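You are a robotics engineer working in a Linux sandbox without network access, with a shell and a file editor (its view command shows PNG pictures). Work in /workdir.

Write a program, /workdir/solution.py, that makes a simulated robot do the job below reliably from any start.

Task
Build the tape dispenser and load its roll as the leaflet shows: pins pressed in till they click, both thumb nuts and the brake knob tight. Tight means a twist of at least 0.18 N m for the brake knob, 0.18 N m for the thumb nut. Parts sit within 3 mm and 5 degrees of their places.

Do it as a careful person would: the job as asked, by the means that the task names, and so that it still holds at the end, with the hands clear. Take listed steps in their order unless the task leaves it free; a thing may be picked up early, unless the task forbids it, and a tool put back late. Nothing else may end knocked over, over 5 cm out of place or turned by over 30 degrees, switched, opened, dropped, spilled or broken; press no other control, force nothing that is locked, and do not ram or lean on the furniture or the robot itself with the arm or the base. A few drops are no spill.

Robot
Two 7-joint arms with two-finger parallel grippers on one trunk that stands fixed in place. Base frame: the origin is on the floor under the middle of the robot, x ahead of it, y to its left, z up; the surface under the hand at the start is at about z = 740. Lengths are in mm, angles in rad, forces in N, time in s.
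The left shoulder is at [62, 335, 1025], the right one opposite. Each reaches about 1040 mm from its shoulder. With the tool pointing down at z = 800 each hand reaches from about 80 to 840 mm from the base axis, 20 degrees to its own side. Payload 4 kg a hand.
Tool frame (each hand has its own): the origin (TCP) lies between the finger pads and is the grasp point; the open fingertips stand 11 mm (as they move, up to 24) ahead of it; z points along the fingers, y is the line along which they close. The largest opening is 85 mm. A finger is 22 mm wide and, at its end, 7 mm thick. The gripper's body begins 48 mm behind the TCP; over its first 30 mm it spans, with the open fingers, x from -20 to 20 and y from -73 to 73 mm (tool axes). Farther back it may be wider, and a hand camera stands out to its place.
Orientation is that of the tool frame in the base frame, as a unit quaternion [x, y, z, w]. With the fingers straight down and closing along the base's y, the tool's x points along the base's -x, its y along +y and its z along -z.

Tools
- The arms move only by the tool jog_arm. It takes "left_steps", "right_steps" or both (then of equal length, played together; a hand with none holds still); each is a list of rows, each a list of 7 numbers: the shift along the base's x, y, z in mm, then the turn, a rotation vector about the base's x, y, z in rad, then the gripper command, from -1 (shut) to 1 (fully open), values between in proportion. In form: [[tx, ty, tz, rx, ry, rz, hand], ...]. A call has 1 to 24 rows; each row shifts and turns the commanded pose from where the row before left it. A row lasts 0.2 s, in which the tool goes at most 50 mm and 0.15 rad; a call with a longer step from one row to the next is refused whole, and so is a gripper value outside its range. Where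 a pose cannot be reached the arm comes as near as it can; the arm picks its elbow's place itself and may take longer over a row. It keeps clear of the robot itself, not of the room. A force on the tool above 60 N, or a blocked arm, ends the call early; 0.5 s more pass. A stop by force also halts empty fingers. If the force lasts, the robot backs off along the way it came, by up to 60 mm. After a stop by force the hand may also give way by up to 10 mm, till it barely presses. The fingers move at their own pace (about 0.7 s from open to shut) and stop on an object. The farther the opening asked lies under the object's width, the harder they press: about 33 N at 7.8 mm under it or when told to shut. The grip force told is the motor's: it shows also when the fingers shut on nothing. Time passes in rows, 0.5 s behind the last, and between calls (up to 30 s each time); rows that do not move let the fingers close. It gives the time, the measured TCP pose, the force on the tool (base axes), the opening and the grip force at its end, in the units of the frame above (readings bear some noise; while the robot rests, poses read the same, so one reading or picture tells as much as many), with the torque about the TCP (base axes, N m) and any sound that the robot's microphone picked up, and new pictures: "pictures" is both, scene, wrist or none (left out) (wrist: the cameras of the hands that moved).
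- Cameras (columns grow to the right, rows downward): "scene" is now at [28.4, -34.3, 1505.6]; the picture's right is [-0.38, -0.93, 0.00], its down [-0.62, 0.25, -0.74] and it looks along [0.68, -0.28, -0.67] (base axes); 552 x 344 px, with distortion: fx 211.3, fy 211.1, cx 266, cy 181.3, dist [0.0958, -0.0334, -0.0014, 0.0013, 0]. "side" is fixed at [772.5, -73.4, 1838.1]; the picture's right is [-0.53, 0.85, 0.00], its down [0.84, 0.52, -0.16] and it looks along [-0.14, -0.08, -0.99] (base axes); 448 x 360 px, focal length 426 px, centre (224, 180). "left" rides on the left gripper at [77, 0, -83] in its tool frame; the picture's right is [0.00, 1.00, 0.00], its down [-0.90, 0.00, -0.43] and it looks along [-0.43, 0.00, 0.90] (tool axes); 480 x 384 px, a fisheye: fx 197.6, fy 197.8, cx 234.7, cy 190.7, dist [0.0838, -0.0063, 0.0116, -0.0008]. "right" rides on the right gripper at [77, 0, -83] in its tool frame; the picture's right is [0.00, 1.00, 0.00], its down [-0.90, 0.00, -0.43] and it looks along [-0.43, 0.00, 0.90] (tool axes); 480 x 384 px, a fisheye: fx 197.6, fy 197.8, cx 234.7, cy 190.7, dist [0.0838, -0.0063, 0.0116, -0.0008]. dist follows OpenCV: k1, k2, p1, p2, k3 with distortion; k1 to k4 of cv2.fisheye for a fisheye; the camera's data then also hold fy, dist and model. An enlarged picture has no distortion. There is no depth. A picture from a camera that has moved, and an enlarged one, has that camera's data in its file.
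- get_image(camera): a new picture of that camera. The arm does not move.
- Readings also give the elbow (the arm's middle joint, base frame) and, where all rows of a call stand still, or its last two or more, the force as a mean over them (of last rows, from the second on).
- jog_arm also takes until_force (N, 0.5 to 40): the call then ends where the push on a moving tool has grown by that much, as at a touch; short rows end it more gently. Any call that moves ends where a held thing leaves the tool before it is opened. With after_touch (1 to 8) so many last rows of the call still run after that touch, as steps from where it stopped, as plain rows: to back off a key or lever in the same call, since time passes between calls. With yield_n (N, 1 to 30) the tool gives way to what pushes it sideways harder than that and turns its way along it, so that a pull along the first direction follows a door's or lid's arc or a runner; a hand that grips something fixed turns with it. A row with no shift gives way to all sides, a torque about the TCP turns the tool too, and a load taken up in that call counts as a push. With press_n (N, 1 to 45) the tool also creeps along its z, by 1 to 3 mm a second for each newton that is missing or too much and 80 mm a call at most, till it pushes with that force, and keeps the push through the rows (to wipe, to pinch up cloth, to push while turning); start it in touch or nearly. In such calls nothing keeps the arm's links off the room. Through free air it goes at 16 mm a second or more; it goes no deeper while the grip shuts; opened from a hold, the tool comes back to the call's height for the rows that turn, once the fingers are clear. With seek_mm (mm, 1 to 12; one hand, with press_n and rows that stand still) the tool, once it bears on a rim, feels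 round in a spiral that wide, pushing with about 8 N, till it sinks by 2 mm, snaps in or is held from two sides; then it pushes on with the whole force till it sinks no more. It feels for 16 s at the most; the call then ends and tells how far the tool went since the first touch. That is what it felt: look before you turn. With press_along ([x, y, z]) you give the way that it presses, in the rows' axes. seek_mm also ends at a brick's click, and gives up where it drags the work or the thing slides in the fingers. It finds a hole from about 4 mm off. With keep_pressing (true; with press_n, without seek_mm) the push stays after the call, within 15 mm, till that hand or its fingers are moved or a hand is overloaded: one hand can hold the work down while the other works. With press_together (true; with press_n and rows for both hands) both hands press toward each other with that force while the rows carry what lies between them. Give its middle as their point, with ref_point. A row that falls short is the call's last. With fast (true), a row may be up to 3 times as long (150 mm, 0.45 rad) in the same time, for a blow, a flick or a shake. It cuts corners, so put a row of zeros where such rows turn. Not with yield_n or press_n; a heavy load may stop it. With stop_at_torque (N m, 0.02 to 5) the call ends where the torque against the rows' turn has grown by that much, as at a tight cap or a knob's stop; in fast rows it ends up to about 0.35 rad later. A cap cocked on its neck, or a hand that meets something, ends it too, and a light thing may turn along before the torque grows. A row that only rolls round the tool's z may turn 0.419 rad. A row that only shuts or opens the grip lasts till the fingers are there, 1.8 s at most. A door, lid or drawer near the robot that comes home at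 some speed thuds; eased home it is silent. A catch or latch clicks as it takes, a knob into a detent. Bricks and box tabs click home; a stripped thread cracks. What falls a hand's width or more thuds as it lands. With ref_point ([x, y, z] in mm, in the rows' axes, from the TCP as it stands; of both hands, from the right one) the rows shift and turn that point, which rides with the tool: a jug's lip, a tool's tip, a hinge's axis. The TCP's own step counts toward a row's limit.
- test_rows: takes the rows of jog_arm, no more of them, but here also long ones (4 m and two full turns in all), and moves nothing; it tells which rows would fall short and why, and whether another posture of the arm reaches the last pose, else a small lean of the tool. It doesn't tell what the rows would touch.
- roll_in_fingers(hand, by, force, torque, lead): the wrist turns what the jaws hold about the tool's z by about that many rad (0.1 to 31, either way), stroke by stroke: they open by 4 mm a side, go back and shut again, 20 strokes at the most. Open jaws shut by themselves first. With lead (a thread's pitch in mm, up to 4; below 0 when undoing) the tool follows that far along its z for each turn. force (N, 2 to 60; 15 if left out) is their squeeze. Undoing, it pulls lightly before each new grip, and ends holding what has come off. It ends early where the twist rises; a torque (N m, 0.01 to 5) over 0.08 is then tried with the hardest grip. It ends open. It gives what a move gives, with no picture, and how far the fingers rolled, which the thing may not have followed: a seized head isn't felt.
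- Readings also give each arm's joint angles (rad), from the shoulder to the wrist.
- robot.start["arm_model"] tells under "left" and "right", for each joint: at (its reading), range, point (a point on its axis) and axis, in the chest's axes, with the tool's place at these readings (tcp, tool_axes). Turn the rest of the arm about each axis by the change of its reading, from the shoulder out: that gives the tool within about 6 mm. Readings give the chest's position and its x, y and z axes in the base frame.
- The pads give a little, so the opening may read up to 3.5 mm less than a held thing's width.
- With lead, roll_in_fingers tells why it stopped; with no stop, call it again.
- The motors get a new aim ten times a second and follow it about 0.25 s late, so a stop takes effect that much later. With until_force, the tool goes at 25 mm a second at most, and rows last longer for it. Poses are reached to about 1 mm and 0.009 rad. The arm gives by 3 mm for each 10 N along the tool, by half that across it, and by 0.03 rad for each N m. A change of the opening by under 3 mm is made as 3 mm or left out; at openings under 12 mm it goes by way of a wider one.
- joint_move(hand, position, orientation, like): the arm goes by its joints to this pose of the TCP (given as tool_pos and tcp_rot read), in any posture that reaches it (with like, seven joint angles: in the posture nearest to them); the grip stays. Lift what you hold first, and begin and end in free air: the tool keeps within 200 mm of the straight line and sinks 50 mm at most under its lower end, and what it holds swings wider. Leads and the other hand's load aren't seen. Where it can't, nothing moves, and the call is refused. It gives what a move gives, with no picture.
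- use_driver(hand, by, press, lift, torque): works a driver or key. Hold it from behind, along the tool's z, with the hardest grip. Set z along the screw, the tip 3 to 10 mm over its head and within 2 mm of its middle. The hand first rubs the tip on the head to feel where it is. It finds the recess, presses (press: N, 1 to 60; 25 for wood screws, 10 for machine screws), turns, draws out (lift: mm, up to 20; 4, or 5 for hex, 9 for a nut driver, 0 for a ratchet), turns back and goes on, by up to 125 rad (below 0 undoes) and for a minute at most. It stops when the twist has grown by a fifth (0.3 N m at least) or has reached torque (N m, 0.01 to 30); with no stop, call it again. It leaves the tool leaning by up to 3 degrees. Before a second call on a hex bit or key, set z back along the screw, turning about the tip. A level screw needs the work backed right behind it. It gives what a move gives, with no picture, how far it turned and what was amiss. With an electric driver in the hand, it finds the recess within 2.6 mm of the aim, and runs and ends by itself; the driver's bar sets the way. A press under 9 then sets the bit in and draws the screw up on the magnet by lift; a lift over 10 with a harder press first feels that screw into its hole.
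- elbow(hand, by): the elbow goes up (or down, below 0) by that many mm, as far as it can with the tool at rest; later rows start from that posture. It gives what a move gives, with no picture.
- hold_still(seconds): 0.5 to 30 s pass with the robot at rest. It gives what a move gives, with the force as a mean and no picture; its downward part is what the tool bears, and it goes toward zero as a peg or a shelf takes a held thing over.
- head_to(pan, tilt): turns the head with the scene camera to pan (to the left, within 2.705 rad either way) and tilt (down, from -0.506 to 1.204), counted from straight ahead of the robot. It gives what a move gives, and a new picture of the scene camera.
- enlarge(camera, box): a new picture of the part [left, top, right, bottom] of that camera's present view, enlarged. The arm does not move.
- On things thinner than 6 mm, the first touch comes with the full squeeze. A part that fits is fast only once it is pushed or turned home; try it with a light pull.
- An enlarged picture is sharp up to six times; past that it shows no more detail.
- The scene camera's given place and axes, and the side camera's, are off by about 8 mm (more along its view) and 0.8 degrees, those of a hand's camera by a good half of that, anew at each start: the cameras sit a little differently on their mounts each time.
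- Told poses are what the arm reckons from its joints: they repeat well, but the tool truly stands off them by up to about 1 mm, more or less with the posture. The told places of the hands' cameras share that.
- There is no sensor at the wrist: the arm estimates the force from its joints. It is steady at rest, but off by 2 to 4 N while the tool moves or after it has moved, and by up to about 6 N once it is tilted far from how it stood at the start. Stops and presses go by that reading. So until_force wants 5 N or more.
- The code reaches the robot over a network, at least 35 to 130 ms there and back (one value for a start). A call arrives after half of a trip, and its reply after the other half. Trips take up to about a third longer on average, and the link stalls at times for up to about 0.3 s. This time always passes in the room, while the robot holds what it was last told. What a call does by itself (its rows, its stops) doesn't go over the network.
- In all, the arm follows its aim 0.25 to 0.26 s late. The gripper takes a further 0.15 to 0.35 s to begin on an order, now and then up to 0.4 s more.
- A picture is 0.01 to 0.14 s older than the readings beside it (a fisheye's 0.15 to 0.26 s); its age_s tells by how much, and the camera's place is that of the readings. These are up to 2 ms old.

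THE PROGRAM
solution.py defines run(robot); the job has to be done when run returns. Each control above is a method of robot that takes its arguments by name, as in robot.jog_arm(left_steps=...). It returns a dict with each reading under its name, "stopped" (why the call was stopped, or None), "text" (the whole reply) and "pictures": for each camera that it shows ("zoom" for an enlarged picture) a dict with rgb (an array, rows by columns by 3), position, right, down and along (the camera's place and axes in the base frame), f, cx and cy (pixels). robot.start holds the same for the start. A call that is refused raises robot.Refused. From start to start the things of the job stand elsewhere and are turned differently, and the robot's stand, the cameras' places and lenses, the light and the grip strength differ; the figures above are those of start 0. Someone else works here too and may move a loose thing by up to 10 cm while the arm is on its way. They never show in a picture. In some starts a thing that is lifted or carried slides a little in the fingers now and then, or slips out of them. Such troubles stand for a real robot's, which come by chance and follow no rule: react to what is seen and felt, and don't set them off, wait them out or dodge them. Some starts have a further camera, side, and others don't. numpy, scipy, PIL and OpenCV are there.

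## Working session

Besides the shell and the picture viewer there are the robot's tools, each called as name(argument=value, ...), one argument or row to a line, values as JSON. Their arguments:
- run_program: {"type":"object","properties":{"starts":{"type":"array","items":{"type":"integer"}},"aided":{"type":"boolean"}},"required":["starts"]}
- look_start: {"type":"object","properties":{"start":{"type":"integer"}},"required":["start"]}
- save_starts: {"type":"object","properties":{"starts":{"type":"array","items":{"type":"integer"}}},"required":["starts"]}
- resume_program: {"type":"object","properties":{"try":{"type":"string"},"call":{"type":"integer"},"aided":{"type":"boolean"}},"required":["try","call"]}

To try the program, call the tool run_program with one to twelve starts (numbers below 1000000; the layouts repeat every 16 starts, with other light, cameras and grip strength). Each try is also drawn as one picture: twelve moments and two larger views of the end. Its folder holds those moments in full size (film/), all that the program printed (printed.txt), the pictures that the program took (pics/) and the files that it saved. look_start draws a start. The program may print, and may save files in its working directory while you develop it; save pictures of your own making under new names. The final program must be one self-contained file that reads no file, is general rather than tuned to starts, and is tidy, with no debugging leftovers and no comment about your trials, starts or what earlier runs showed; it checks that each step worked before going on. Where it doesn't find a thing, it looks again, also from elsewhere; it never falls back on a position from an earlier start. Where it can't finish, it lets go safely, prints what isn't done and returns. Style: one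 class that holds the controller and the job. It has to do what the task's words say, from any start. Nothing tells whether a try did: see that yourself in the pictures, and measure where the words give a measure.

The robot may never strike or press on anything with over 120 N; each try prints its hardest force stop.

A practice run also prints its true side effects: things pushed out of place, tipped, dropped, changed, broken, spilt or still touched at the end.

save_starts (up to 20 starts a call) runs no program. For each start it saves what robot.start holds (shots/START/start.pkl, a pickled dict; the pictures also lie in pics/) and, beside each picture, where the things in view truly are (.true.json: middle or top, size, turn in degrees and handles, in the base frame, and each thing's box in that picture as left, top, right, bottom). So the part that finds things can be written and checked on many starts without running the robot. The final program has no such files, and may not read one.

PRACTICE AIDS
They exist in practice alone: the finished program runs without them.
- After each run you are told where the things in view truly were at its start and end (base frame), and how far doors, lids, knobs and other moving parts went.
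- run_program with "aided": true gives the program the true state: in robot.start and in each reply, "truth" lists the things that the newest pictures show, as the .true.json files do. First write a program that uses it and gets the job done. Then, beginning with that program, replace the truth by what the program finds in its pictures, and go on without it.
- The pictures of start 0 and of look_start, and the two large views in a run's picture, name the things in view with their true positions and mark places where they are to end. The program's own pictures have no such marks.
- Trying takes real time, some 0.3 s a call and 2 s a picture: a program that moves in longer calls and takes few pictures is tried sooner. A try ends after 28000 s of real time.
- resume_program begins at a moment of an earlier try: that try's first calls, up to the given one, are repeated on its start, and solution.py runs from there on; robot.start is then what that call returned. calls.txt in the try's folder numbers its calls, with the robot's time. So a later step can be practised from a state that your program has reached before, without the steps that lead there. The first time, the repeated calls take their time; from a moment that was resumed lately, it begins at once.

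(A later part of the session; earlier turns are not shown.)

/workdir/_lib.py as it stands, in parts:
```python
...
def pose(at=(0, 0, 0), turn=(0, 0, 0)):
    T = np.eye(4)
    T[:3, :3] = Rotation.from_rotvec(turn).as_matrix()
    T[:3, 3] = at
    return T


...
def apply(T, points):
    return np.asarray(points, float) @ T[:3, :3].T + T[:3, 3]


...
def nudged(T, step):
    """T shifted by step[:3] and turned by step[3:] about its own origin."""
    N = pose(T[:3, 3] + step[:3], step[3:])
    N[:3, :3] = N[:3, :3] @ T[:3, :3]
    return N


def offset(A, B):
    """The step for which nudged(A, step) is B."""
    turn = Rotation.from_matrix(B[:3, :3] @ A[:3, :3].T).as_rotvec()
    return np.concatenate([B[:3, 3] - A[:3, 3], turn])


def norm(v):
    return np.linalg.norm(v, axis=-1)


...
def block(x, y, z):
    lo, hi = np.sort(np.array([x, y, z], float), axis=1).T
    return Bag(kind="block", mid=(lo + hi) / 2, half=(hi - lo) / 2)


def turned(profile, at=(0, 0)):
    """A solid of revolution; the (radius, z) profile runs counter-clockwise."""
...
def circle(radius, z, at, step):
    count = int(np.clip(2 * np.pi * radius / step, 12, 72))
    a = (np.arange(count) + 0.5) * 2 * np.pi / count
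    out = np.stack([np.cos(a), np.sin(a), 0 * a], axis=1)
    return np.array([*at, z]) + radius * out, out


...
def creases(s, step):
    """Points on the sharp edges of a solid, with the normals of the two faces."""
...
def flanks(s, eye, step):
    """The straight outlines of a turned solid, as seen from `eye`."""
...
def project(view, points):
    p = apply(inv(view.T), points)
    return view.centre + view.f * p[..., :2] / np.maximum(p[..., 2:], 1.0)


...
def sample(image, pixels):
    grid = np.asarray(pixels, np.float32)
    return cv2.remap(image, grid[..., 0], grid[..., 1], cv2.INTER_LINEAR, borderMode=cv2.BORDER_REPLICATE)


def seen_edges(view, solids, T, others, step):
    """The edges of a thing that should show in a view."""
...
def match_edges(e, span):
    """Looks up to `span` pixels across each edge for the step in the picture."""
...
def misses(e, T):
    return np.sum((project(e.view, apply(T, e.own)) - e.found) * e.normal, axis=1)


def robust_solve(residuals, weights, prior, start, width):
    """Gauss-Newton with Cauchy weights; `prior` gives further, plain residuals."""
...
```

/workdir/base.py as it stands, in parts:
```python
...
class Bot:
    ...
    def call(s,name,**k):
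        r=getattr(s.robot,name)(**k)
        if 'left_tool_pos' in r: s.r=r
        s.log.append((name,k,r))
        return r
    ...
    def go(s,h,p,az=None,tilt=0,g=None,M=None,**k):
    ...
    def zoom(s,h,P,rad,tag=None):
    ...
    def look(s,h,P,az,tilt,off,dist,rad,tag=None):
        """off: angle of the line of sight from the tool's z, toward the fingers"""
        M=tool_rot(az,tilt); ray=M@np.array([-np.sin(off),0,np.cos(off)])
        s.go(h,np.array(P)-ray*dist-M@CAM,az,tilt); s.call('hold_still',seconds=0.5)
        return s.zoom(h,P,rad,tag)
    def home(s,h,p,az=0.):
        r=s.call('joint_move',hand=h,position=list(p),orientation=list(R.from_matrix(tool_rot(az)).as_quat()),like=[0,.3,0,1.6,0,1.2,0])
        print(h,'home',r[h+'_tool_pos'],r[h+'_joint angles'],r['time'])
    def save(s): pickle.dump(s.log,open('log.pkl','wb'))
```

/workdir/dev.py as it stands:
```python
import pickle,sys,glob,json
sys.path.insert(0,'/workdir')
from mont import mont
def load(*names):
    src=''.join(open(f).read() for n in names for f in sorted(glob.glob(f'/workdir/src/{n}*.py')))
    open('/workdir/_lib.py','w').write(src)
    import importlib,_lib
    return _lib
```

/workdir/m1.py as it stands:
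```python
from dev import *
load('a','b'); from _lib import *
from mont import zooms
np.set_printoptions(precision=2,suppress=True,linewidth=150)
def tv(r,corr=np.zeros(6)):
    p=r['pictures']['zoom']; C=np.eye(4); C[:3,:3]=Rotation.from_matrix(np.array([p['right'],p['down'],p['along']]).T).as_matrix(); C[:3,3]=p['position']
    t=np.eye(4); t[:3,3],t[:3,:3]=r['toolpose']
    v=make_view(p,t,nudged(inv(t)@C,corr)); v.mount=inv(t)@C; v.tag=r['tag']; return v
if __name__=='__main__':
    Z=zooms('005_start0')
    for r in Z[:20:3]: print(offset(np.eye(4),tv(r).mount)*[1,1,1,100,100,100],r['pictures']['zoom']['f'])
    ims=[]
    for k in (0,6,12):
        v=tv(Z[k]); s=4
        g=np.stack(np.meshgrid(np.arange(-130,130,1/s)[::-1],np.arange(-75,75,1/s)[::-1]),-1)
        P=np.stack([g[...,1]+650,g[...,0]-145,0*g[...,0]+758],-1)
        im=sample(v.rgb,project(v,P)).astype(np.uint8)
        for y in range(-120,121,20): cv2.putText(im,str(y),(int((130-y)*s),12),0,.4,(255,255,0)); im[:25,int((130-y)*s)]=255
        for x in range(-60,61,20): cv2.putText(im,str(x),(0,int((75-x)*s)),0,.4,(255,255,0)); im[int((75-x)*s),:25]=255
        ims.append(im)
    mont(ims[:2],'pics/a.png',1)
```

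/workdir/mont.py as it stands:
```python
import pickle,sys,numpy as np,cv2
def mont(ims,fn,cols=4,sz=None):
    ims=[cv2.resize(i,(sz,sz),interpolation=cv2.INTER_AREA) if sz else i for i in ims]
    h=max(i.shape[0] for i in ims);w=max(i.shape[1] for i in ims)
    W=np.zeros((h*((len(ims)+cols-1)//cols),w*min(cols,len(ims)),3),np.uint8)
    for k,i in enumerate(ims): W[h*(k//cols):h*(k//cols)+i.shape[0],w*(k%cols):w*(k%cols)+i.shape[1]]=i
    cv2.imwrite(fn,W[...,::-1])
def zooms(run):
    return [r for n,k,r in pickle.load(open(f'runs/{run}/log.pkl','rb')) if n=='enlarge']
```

View /workdir/pics/a.png

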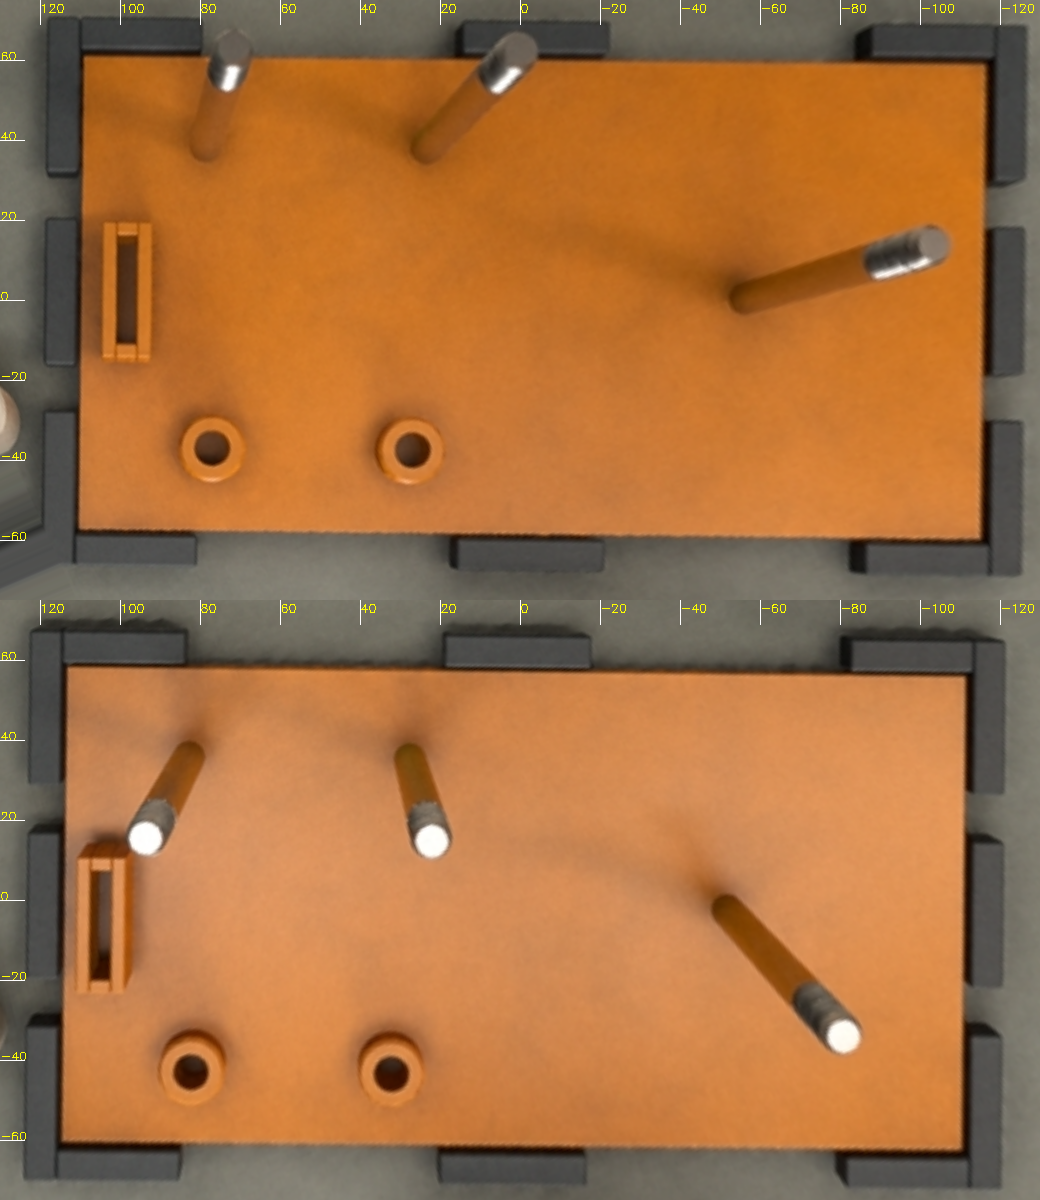

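```bash
cd /workdir; cat > m2.py <<'E'
from m1 import *
for run,sl in (('005_start0',slice(0,None)),('004_start0',slice(-11,None))):
  Z=zooms(run)[sl]; last=None
  for r in Z:
    v=tv(r)
    if last is not None and norm(last-v.tool[:3,3])<1: continue
    last=v.tool[:3,3]
    a=np.radians(25.5)
    N=np.eye(4); N[:3,:3]=np.array([[0,1,0],[-np.cos(a),0,-np.sin(a)],[-np.sin(a),0,np.cos(a)]]).T; N[:3,3]=(77,0,-83)
    print(r['hand'],last,offset(v.tool@N,v.T)*[1,1,1,1e3,1e3,1e3],offset(N,v.mount)*[1,1,1,1e3,1e3,1e3])
print(r.keys(), r['text'])
E
python3 m2.py
```

```text
right [ 635.6 -111.9  987.4] [ 0.21  0.72 -0.29 -1.39 -1.48  0.41] [ 0.57  0.49  0.29 -0.78 -1.87 -0.39]
right [ 684.  -131.2  987.8] [ 0.33  0.7  -0.15 -0.23 -0.97  1.19] [ 0.58 -0.52  0.15 -0.6   0.81 -1.18]
right [ 662.9 -179.1  986.5] [ 0.62  0.73 -0.3   0.05  0.9   0.85] [-0.45 -0.84  0.3  -0.82 -0.37 -0.85]
right [ 524.  -236.3  891.9] [ 0.55  0.47 -0.07  0.19 -0.04 -1.27] [ 0.46  0.56  0.07 -0.04  0.19  1.27]
right [519.2 -70.2 866.6] [ 0.75  0.68 -0.28 -0.26 -0.62  0.22] [ 0.71  0.77  0.07 -0.64 -0.28 -0.03]
right [ 606.9 -593.5  893.1] [ 0.58  0.28 -0.17  0.94 -0.88  0.7 ] [ 0.27  0.59  0.17 -0.91  0.92 -0.69]
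right [ 601.2 -427.   869.2] [ 0.42  0.46 -0.41 -1.18 -1.25  0.7 ] [ 0.55  0.43  0.27 -1.38 -1.21 -0.32]
right [ 640.7 -343.6  838.8] [ 0.52  0.46 -0.38  0.53  0.01  0.81] [ 0.49 -0.29  0.55  0.72  0.14 -0.62]
right [ 529.  -378.4  781.1] [ 0.44  0.57 -0.24 -0.71 -0.78  1.45] [ 0.35 -0.41  0.53  0.06  0.53 -1.71]
right [ 682.4 -494.   837. ] [ 0.39  0.41 -0.54  0.28 -0.43  1.39] [ 0.32 -0.28  0.66  0.55  0.5  -1.28]
right [ 570.9 -529.   780.4] [ 0.4   0.44 -0.3  -0.94 -1.38  1.67] [ 0.25 -0.3   0.54 -0.15  1.04 -2.12]
right [ 762.9 -464.2  834.9] [ 0.23  0.22 -0.19 -1.06 -1.57  0.36] [ 0.21 -0.15  0.27 -1.3   1.19 -0.79]
right [ 649.8 -498.1  780.2] [ 0.02  0.38 -0.3  -0.67 -2.26  0.02] [-0.05 -0.36  0.32 -1.09  1.96 -0.74]
right [ 732.2 -359.4  837.4] [ 0.33  0.43 -0.45 -0.35 -0.72  1.8 ] [ 0.28 -0.31  0.56  0.02  0.56 -1.89]
right [ 620.6 -394.5  781.5] [ 0.01  0.69 -0.46 -1.34 -1.39  0.02] [-0.08 -0.66  0.5  -1.39  0.94 -0.96]
right [ 700.3 -230.4  852.1] [ 0.52  0.5  -0.28 -0.02 -1.19 -0.49] [ 0.53 -0.33  0.46 -0.5   1.13  0.35]
right [ 642.9 -243.5  853.9] [ 0.42  0.46 -0.21 -0.34 -1.99 -0.8 ] [ 0.21 -0.33  0.53 -1.12  1.85 -0.08]
right [620.6 -87.9 891.8] [ 0.51  0.6  -0.23 -0.36 -1.41  0.35] [ 0.59  0.52  0.24 -1.39 -0.4  -0.36]
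right [615.2  54.1 870. ] [ 0.47  0.29 -0.32  0.03 -0.18 -0.29] [ 0.35  0.48  0.24 -0.1   0.03  0.32]
left [508.9  84.6 908.3] [-0.97  0.5   0.37 -0.65 -1.59 -0.72] [-1.    0.03 -0.57  0.05  1.7   0.74]
left [410.2 135.9 826. ] [-0.98  0.92  0.28 -1.   -2.17  0.19] [-0.95 -0.35 -0.93  0.23  2.38 -0.08]
left [507.8 213.2 900.3] [-0.65  0.65  0.49  0.77 -1.24  1.96] [-0.77 -0.25 -0.66  1.64  0.72 -1.66]
left [422.  260.8 828.3] [-0.61  0.73  0.35  1.53 -0.5   2.17] [-0.59 -0.35 -0.74  2.46 -0.29 -1.09]
left [587.6 249.3 901.8] [-0.58  0.85  0.41 -1.56 -0.74  0.37] [-0.82 -0.47 -0.58 -0.92  1.4  -0.57]
left [481.2 308.  811.5] [-0.64  0.38  0.18  1.28 -0.39  2.08] [-0.51 -0.02 -0.57  2.27 -0.25 -0.97]
left [717.3 268.4 884.7] [-0.74  0.64  0.27  0.48  0.01  0.56] [-0.89 -0.21 -0.46  0.52 -0.24 -0.47]
left [610.3 326.4 795.3] [-0.59  0.53  0.66 -0.15 -0.87  0.35] [-0.26 -0.18 -0.98  0.44  0.84 -0.13]
left [520.2 199.3 860.2] [-0.52  0.88  0.32  0.65  0.43  1.69] [-0.88 -0.53 -0.32  0.38 -0.68 -1.69]
left [519.7 201.  860.3] [-0.59  0.45  0.42  0.14 -0.27 -1.52] [-0.73 -0.12 -0.42  0.24  0.17  1.52]
dict_keys(['stopped', 'text', '1.79 times; it has an f, cx and cy of its own', 'truth', 'pictures', 'tag', 'hand', 'toolpose']) 1.79 times; it has an f, cx and cy of its own
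```

```bash
cd /workdir; cat > m3.py <<'E'
from m1 import *
from scipy.optimize import least_squares
a=np.radians(25.5)
NOM=np.eye(4); NOM[:3,:3]=np.array([[0,1,0],[-np.cos(a),0,-np.sin(a)],[-np.sin(a),0,np.cos(a)]]).T; NOM[:3,3]=(77,0,-83)
def overlay(v,items,s=1,step=2):
    im=cv2.resize(v.rgb.astype(np.uint8),None,fx=s,fy=s,interpolation=cv2.INTER_CUBIC)
    for sol,T,*oth in items:
        e=seen_edges(v,sol,T,oth[0] if oth else [],step)
        for p,rim in zip(e.pixels,e.rim):
            cv2.circle(im,tuple(np.round(((p+.5)*s-.5)*16).astype(int)),10,(0,255,0) if rim else (0,160,255),-1,cv2.LINE_AA,4)
    return im
def rawpts(solids,eye,step=2.):
    out=[]
    for s in solids:
        for c in creases(s,step): out.append(c[0])
        if s.kind=='turned':
            for c in flanks(s,eye,step): out.append(c[0])
    return np.vstack(out)
def measure(build,dims,free,views,T,spans,calib=False,corr=np.zeros(6),Tprior=(5,5,5,1e-4,1e-4,.05),vp=(.3,.001),usecam=True,others=(),rimonly=False):
    """joint fit of dims, pose, mount correction, per-station offsets"""
    import _lib
    keys=list(free); st=[]
    for v in views:
        if not hasattr(v,'C0'): v.C0=v.T.copy()
        k=[i for i,p in enumerate(st) if norm(p-v.tool[:3,3])<.5]
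        if not k: st.append(v.tool[:3,3]); k=[len(st)-1]
        v.k=k[0]
    x=np.r_[[dims[k] for k in keys],np.zeros(6),corr,np.zeros(6*len(st))]; n=len(keys); x0=x.copy()
    sig=np.r_[[3]*n,Tprior,([5]*3+[.01]*3 if calib else [1e-4]*3+[1e-6]*3),np.tile([vp[0]]*3+[vp[1]]*3,len(st))]
    def unpack(x):
        for v in views:
            base=v.C0@inv(NOM) if usecam else v.tool
            v.T=nudged(base,x[n+12+6*v.k:n+18+6*v.k])@nudged(NOM,x[n+6:n+12])
        return {**dims,**dict(zip(keys,x[:n]))},nudged(T,x[n:n+6])
    for span in spans:
        d,Tc=unpack(x); sol=build(**d); E=[]
        sols=[build(**{**d,k:d[k]+1e-4}) for k in keys]
        for v in views:
            e=seen_edges(v,sol,Tc,list(others),2.)
            if len(e.own)==0: continue
            e=match_edges(e,max(span*np.median(e.scale),1.5))
            if rimonly: e.strength*=e.rim
            eye=apply(inv(Tc),v.T[:3,3]); P0=rawpts(sol,eye)
            idx=np.argmin(((e.own[:,None]-P0[None])**2).sum(-1),1)
            D=[]
            for s2 in sols:
                P1=rawpts(s2,eye); D.append((P1[idx]-P0[idx])/1e-4 if len(P1)==len(P0) else 0*e.own)
            e.D=np.array(D).reshape(n,len(idx),3); e.own0=e.own.copy(); E.append(e)
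        xb=x[:n].copy()
        def res(x):
            _,Tc=unpack(x); o=[]
            for e in E:
                e.own=e.own0+np.tensordot(x[:n]-xb,e.D,1); o.append(misses(e,Tc))
            return np.concatenate(o)
        w=np.concatenate([e.strength for e in E])*.3
        x=robust_solve(res,w,lambda x:(x-x0)/sig,x,max(.5,span*1.0))
    r=res(x); d,Tc=unpack(x)
    print('rms',np.sqrt(np.sum(w*np.minimum(r*r,2.25))/w.sum()).round(2),'pose',offset(np.eye(4),Tc)*[1,1,1,57.3,57.3,57.3],{k:round(float(d[k]),2) for k in keys})
    if calib: print('corr',x[n+6:n+12]*[1,1,1,1e3,1e3,1e3]); print(x[n+12:].reshape(-1,6)*[1,1,1,1e3,1e3,1e3])
    return d,Tc,x[n+6:n+12]
def plate(t,sx,sy1,sy2,bx,by1,by2,bh,br,bhole,spx,spy,sr,st,sc,wx,wy,wl,ww,wh,il,iw,top,top2,bb):
    stud=lambda at,top: turned([(0,t),(sr,t),(sr,top-sc),(st,top),(0,top)],at)
    return [block((-58,58),(-110,110),(0,t)),stud((sx,sy1),top),stud((sx,sy2),top),stud((spx,spy),top2),
      turned([(bhole,t),(br,t),(br,bh-bb),(br-bb,bh),(bhole,bh)],(bx,by1)),turned([(bhole,t),(br,t),(br,bh-bb),(br-bb,bh),(bhole,bh)],(bx,by2)),
      block((wx-wl,wx+wl),(wy+iw,wy+ww),(t,wh)),block((wx-wl,wx+wl),(wy-ww,wy-iw),(t,wh)),block((wx+il,wx+wl),(wy-iw,wy+iw),(t,wh)),block((wx-wl,wx-il),(wy-iw,wy+iw),(t,wh))]
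if __name__=='__main__':
    Z=zooms('005_start0'); V=[tv(r) for r in Z[:18]]
    d=dict(t=8,sx=36,sy1=80,sy2=26,bx=-38,by1=77,by2=28,bh=13,br=7.5,bhole=4.1,spx=0,spy=-52,sr=4,st=2.8,sc=2,wx=0,wy=98,wl=15.5,ww=5.5,wh=20,il=12.5,iw=2.5,top=76,top2=76,bb=.8)
    T=pose((650,-145,752))
    d,T1,c=measure(plate,d,[],V[::6],T,[8,5,3,2],True,Tprior=(5,5,.01,1e-4,1e-4,.05))
    d,T1,c=measure(plate,d,['t','sx','sy1','sy2','bx','by1','by2','spy','wy','wh','bh'],V,T1,[3,2,1.5,1],True,c,Tprior=(5,5,.01,1e-4,1e-4,.05))
    for uc in (False,True):
        d2,T2,c2=measure(plate,d,list(d),V,T1,[1,.6,.4],True,c,Tprior=(5,5,.01,1e-4,1e-4,.05),usecam=uc)
    mont([overlay(V[k],[(plate(**d2),T2)]) for k in (0,1,3,8,15,17)],'pics/a.png',3)
    pickle.dump((d2,T2,c2),open('cal_r.pkl','wb'))
E
time python3 m3.py
```

```text
rms 0.87 pose [ 651.17 -144.16  752.      0.     -0.     -0.64] {}
corr [-0.16 -0.02  5.52 -6.39  1.33 -0.38]
[[ 0.08 -0.04 -0.01 -0.06 -0.15 -0.02]
 [-0.04  0.11  0.04  0.17  0.21  0.17]
 [-0.04 -0.08 -0.04 -0.29  0.09 -0.15]]
rms 0.83 pose [ 651.07 -144.13  752.     -0.     -0.     -0.43] {'t': 8.0, 'sx': 36.33, 'sy1': 80.12, 'sy2': 25.97, 'bx': -37.91, 'by1': 77.9, 'by2': 29.76, 'spy': -52.33, 'wy': 98.92, 'wh': 19.78, 'bh': 13.46}
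corr [ 1.02  0.32  5.23 -4.96 -1.62 -1.41]
[[ 0.01  0.07 -0.1   0.7  -0.46 -0.46]
 [-0.08 -0.05  0.37  1.67  0.33  0.62]
 [ 0.07 -0.02 -0.27  0.45  1.18 -0.17]]
rms 0.61 pose [ 650.35 -144.85  752.     -0.     -0.     -0.5 ] {'t': 6.66, 'sx': 36.23, 'sy1': 79.98, 'sy2': 25.95, 'bx': -37.95, 'by1': 78.09, 'by2': 30.0, 'bh': 12.56, 'br': 8.01, 'bhole': 4.23, 'spx': 0.19, 'spy': -52.14, 'sr': 3.92, 'st': 3.03, 'sc': 2.09, 'wx': -0.12, 'wy': 99.03, 'wl': 14.93, 'ww': 5.63, 'wh': 18.42, 'il': 12.19, 'iw': 2.63, 'top': 76.82, 'top2': 76.85, 'bb': 0.83}
corr [-0.84  0.09  5.81 -5.5   3.62 -2.96]
[[-0.05  0.03  0.15 -0.13  0.66 -0.29]
 [ 0.02 -0.07  0.09  1.33  0.41 -0.04]
 [ 0.03  0.05 -0.24 -0.51  2.    0.33]]
rms 0.6 pose [ 650.76 -144.26  752.     -0.     -0.     -0.33] {'t': 6.47, 'sx': 36.21, 'sy1': 79.95, 'sy2': 25.94, 'bx': -37.9, 'by1': 78.05, 'by2': 29.99, 'bh': 12.34, 'br': 7.16, 'bhole': 4.23, 'spx': 0.2, 'spy': -52.1, 'sr': 3.91, 'st': 3.02, 'sc': 2.1, 'wx': -0.91, 'wy': 98.99, 'wl': 15.68, 'ww': 5.59, 'wh': 18.29, 'il': 12.87, 'iw': 2.67, 'top': 76.8, 'top2': 76.86, 'bb': 0.01}
corr [-1.12 -0.07  5.6  -4.71  4.82 -5.16]
[[ 0.01  0.02  0.07  0.92  1.44  0.2 ]
 [-0.03 -0.02  0.1   0.66  1.43 -0.33]
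 [ 0.02 -0.   -0.17 -0.47  2.07  0.13]]
real	0m16.724s
user	0m19.276s
sys	0m0.283s
```

View /workdir/pics/a.png

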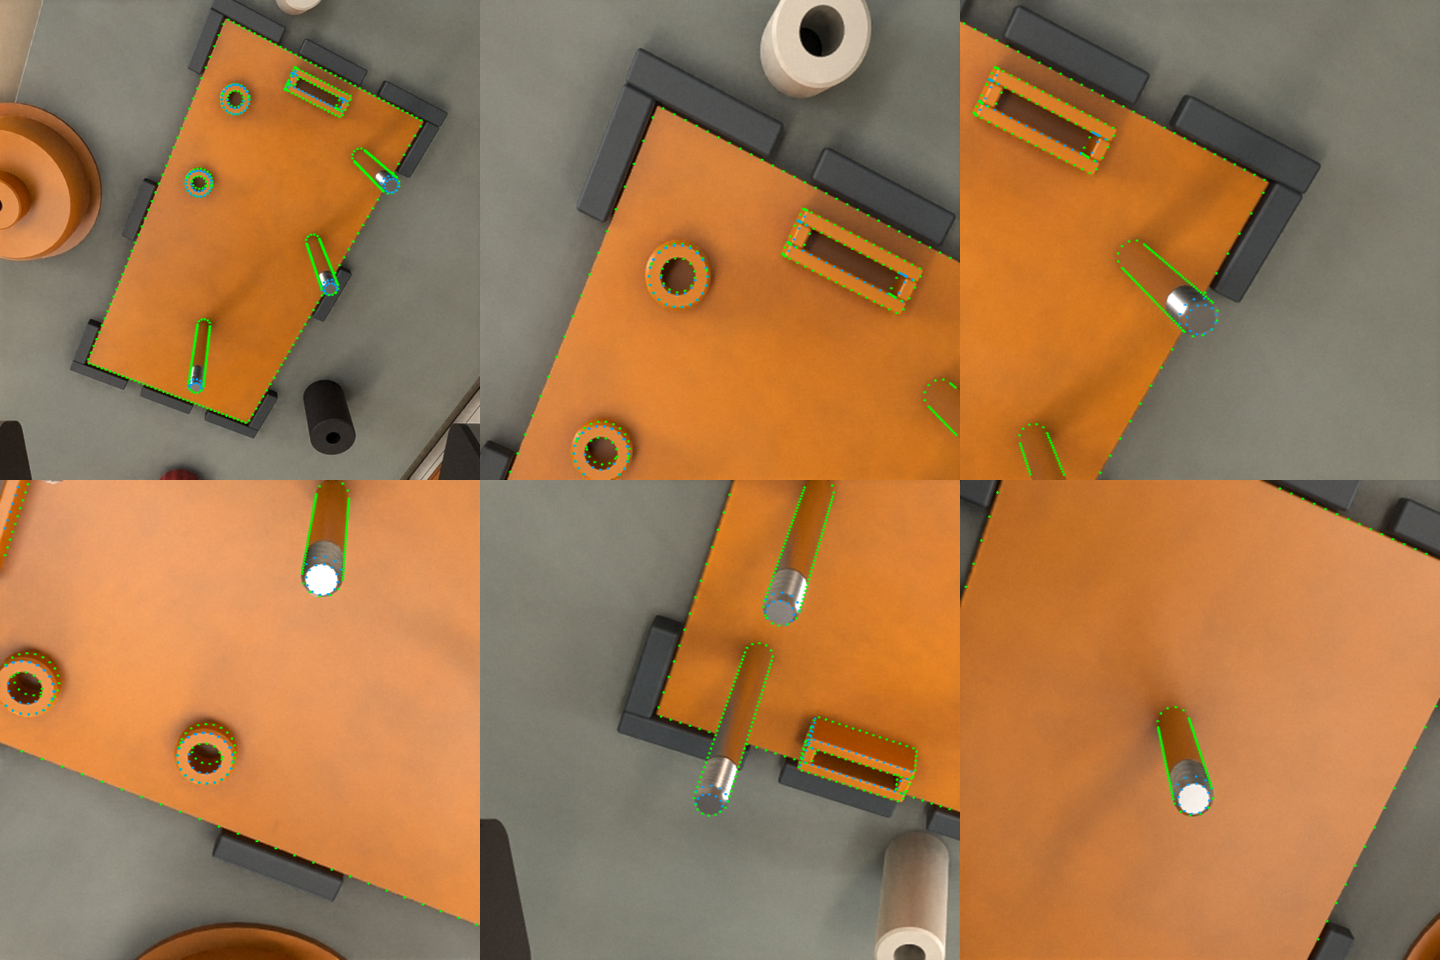

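```bash
cd /workdir; cp base.py solution.py; cat >> solution.py <<'E'
def run(robot):
    b=Bot(robot); T={}
    for t in robot.start['truth']: T.setdefault(t['name'],[]).append(np.array(t['centre']))
    b.home('left',[400,400,1050]); b.home('right',[400,-400,1050])
    P=T['side plate'][0]-[0,0,30]
    for h,s in (('right',-1),('left',1)):
        for az,tilt,off,dist in ((0,0,0,380),(0,.3,.3,250),(1.5,0,.3,250),(-1.5,0,.3,250),(0,.6,-.1,280),(-2.2*s,0,.1,260),(-1.5*s,.4,0,250),(-.5*s,0,.6,330)):
            b.look(h,P+[0,s*10,0],az,tilt,off,dist,135,'plate')
        for g in (-1,0,1):
            b.go(h,P+[-60,s*30,150],0,g=g); b.call('hold_still',seconds=1.5); print(g,b.r[h+'_finger_gap'])
            r=b.call('enlarge',camera=h,box=[195,200,275,280] if g<0 else [140,170,330,300]); r['tag']='fing'; r['hand']=h; r['toolpose']=b.pose(h); r['gap']=b.r[h+'_finger_gap']
        if h=='right':
            N=min(T['thumb nut'],key=lambda p:p[2])
            b.look(h,N,-1.2,0,.2,170,20,'flip'); b.look(h,N,-1.5,-.2,.65,190,20,'flip')
            N=max(T['thumb nut'],key=lambda p:p[2])
            b.go(h,[600,-450,950],-1.5)
            b.look(h,N,-1.5,-.5,.6,250,20,'nut')
            b.go(h,[600,-300,1000],0)
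            b.look(h,T['brake knob'][0],1.5,-.5,.6,330,20,'knob')
        b.go(h,[400,s*400,1050],0)
    h='left'
    p=max(T['axle pin'],key=lambda p:p[1])
    b.go(h,p+[0,0,120],0,g=-.3); b.go(h,p+[0,0,33],0); b.go(h,p+[0,0,33],0); b.call('jog_arm',left_steps=[[0,0,0,0,0,0,-1]],pictures='none'); b.g[h]=-1; print(b.r['text'])
    b.go(h,p+[0,0,110],0); print(b.r['text']); b.call('hold_still',seconds=.5); b.zoom(h,p+[0,0,70],40,'pin')
    b.go(h,[450,200,1100],0)
    b.call('head_to',pan=0,tilt=0.75)
    for rv in ([0,0,0],[0,0,1.57]):
        M=np.array([[.73,0,.68],np.cross([0,-1,0],[.73,0,.68]),[0,-1,0]]).T
        M=(R.from_matrix(M)*R.from_rotvec(rv))
        b.call('joint_move',hand=h,position=[400,-50,1160],orientation=list(M.as_quat()))
        b.call('hold_still',seconds=.5)
        r=b.call('enlarge',camera='scene',box=[170,125,320,235]); r['tag']='hand'; r['hand']=h; r['toolpose']=b.pose(h)
    b.call('jog_arm',left_steps=[[0,0,0,0,0,0,1]],pictures='none');b.call('hold_still',seconds=1)
    r=b.call('enlarge',camera='scene',box=[170,125,320,235]); r['tag']='hand'; r['hand']=h; r['toolpose']=b.pose(h)
    b.save()
E
```

```text
(no output)
```

run_program(
  starts=[11],
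  aided=true,
)

```text
start 11: the program ran to its end; ended at 177 s after 102 calls; force stops 0; side effects: none; picture: runs/006_start11/film.png
truly, at the start (base frame, mm): brake washer middle [780.0, -245.0, 762.0], turned -90.0 degrees; roll hub middle [515.0, -140.0, 774.0], turned 27.0 degrees; new tape roll middle [826.0, -356.0, 776.0], turned -24.0 degrees; brake collar middle [669.0, -385.0, 758.0], turned 66.0 degrees; pressure roller middle [786.0, -63.0, 774.0], turned -178.0 degrees; guide roller middle [815.0, 292.0, 774.0], turned 107.0 degrees; tape wiper middle [560.0, 285.0, 777.0], turned -90.0 degrees; hand grip middle [610.0, 405.0, 774.0], turned -118.0 degrees; cheek plate middle [766.0, 400.0, 760.0], turned -154.0 degrees; brake knob middle [765.0, -172.0, 761.0], turned 97.0 degrees; axle pin middle [560.0, 155.0, 785.0], turned -90.0 degrees; thumb nut middle [466.0, -332.0, 747.0], turned 153.0 degrees; axle pin middle [560.0, 215.0, 785.0], turned -90.0 degrees; thumb nut middle [737.0, -474.0, 759.0], turned 85.0 degrees; side plate middle [650.0, -45.0, 790.0], turned -90.0 degrees; tape dispenser kit board middle [670.0, -45.0, 756.0], turned -90.0 degrees
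truly, at the end (base frame, mm): brake washer middle [780.0, -245.0, 762.0], turned -90.0 degrees; roll hub middle [515.0, -140.0, 774.0], turned 27.0 degrees; new tape roll middle [826.0, -356.0, 776.0], turned -24.0 degrees; brake collar middle [669.0, -385.0, 758.0], turned 66.0 degrees; pressure roller middle [786.0, -63.0, 774.0], turned -178.0 degrees; guide roller middle [815.0, 292.0, 774.0], turned 107.0 degrees; tape wiper middle [560.0, 285.0, 777.0], turned -90.0 degrees; hand grip middle [610.0, 405.0, 774.0], turned -118.0 degrees; cheek plate middle [766.0, 400.0, 760.0], turned -154.0 degrees; brake knob middle [765.0, -172.0, 761.0], turned 97.0 degrees; axle pin middle [560.0, 155.0, 785.0], turned -90.0 degrees; thumb nut middle [466.0, -332.0, 747.0], turned 153.0 degrees; axle pin middle [454.0, -66.0, 744.0], turned 13.0 degrees; thumb nut middle [737.0, -474.0, 759.0], turned 85.0 degrees
 j [0.592, 0.887, 0.035, 0.913, -0.024, 1.344, -0.569]
1 85.1
left go [ 400  400 1050] err [0.4 0.1 0.1] [-0.002  0.004  0.002] az 0 j [-0.054, 0.105, 0.173, 1.737, -0.021, 1.306, 0.23]
left go [560. 215. 905.] err [-0.9  1.2  0.5] [ 0.    -0.002 -0.004] az 0 j [0.258, 0.602, 0.061, 1.491, -0.04, 1.051, -0.185]
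left go [560. 215. 818.] err [ 0.5 -0.7  0. ] [ 0.    -0.002 -0.004] az 0 j [0.257, 0.728, 0.054, 1.58, -0.049, 0.833, -0.182]
left go [560. 215. 818.] err [-0.4  0.6 -0.3] [0.    0.006 0.006] az 0 j [0.255, 0.731, 0.054, 1.574, -0.051, 0.845, -0.185]
time: 145.2
left_tool_pos: [559.4, 215.5, 817.6]
left_tcp_rot: [1.0, 0.003, -0.003, 0.0]
left_force: [1.4, 0.0, 0.6]
left_mean force: [1.36, -0.02, 0.52]
left_moment: [-0.04, -0.03, 0.08]
left_finger_gap: 8.0
left_finger_force: 32.0
left_joint angles: [0.255, 0.731, 0.054, 1.574, -0.051, 0.845, -0.185]
left_elbow: [333.0, 263.8, 1338.1]
right_tool_pos: [400.0, -398.9, 1049.5]
right_tcp_rot: [1.0, 0.002, 0.003, -0.002]
right_force: [-1.0, -0.7, -0.7]
right_mean force: [-1.01, -0.65, -0.86]
right_moment: [0.04, -0.22, -0.02]
right_finger_gap: 85.1
right_finger_force: 0.1
right_joint angles: [-0.798, 0.148, -0.677, 1.723, 0.093, 1.299, 0.103]
right_elbow: [96.1, -376.9, 1441.0]
left joints allow a turn about the tool's z of: [4.014, -3.665]
chest position: [0.0, -0.0, 1024.7]
chest axes: [[1.0, 0.0, 0.0], [0.0, 1.0, 0.0], [0.0, 0.0, 1.0]]
head pan, tilt: [-0.024, 0.86]
left go [560. 215. 895.] err [ 0.4  0.  -0.6] [-0.002 -0.002 -0.002] az 0 j [0.258, 0.62, 0.058, 1.499, -0.04, 1.023, -0.187]
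time: 146.9
left_tool_pos: [560.4, 215.0, 894.4]
left_tcp_rot: [1.0, -0.001, 0.001, 0.001]
left_force: [1.2, 0.2, -0.4]
left_moment: [-0.04, -0.02, -0.08]
left_finger_gap: 8.0
left_finger_force: 31.6
left_joint angles: [0.258, 0.62, 0.058, 1.499, -0.04, 1.023, -0.187]
left_elbow: [297.9, 273.1, 1367.1]
right_tool_pos: [400.0, -398.9, 1049.6]
right_tcp_rot: [1.0, 0.002, 0.003, -0.002]
right_force: [-1.2, -0.5, -0.9]
right_moment: [0.01, -0.27, 0.04]
right_finger_gap: 85.1
right_finger_force: 0.1
right_joint angles: [-0.798, 0.148, -0.677, 1.723, 0.093, 1.299, 0.103]
right_elbow: [96.1, -376.9, 1441.0]
left joints allow a turn about the tool's z of: [4.014, -3.665]
chest position: [0.0, -0.0, 1024.7]
chest axes: [[1.0, 0.0, 0.0], [0.0, 1.0, 0.0], [0.0, 0.0, 1.0]]
head pan, tilt: [-0.024, 0.86]
left go [ 450  200 1100] err [-0.2 -0.1 -0.2] [-0.002 -0.002 -0.002] az 0 j [0.347, 0.232, 0.038, 1.419, -0.01, 1.489, -0.307]
```

```bash
cd /workdir; grep -E "STOP|^-?[01] " runs/006_start11/printed.txt; grep " go " runs/006_start11/printed.txt | cut -c1-56 | head -40 | awk 'NR<9||(NR>17&&NR<26)'; python3 -c "
from mont import *
Z=zooms('006_start11'); print([r['tag'] for r in Z])
mont([r['pictures']['zoom']['rgb'] for r in Z if r['tag'] in('flip','nut','knob','pin')]+[Z[8]['pictures']['zoom']['rgb']],'pics/a.png',3)
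"; cat > m4.py <<'E'
from m1 import *
Z=zooms('006_start11'); ims=[]
for r in Z[-3:]:
    v=tv(r); s=3
    g=np.stack(np.meshgrid(np.arange(-260,100,1/s),np.arange(-90,130,1/s)[::-1]),-1)
    P=np.stack([g[...,1],0*g[...,0],g[...,0]] if r is Z[-3] else [0*g[...,0],g[...,1]-20,g[...,0]],-1)
    im=(255*(sample(v.rgb,project(v,apply(v.tool,P)))/255).clip(0,1)**.6).astype(np.uint8)
    for z in range(-240,100,20): cv2.putText(im,str(z),(int((z+260)*s),12),0,.4,(255,255,0)); im[::6,int((z+260)*s)]=255
    for x in range(-80,130,20): cv2.putText(im,str(x if r is Z[-3] else x-20),(0,int((130-x)*s)),0,.4,(255,255,0)); im[int((130-x)*s),::6]=255
    ims.append(im)
mont([ims[0],ims[1][90:-30],ims[2][90:-30]],'pics/b.png',1)
E
python3 m4.py
```

```text
-1 0.0
0 42.9
1 85.1
-1 0.0
0 42.6
1 85.1
right go [ 573.  -55. 1057.] err [-0.3 -0.6 -0.7] [ 0.00
right go [601. -55. 908.] err [0.2 0.9 0. ] [-0.0062  0.
right go [649.8 -58.1 915.8] err [-0.7  0.6 -0. ] [0.001
right go [649.8 -51.9 915.8] err [ 0.  -1.2  0.2] [ 0.00
right go [452.9 -55.  862.2] err [-1.6  0.6 -1. ] [-0.00
right go [680.  -96.3 935.7] err [ 0.9  0.6 -0.4] [0.000
right go [ 640.4 -190.6  883.8] err [-0.8  0.5 -0.2] [ 0
right go [745.9  -2.6 949.4] err [-21.2 -35.6 -13.4] [ 0
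right go [ 400 -400 1050] err [-0.7  1.2 -0.5] [ 0.004 -
left go [ 573.  -35. 1057.] err [-0.2  0.6 -0.6] [-0.004
left go [601. -35. 908.] err [-0.1  0.1 -0.9] [ 0.    -0
left go [649.8 -38.1 915.8] err [ 0.7 -0.6 -0.5] [0.    
left go [649.8 -31.9 915.8] err [0.5 1.  0.8] [ 0.0016 -
left go [452.9 -35.  862.2] err [-0.1 -0.8  0.7] [-0.002
left go [680.    6.3 935.7] err [-0.5 -0.2  1.5] [-0.002
left go [640.4 100.6 883.8] err [ 0.4 -1.1 -0.2] [ 0.005
['plate', 'plate', 'plate', 'plate', 'plate', 'plate', 'plate', 'plate', 'fing', 'fing', 'fing', 'flip', 'flip', 'nut', 'knob', 'plate', 'plate', 'plate', 'plate', 'plate', 'plate', 'plate', 'plate', 'fing', 'fing', 'fing', 'pin', 'hand', 'hand', 'hand']
```

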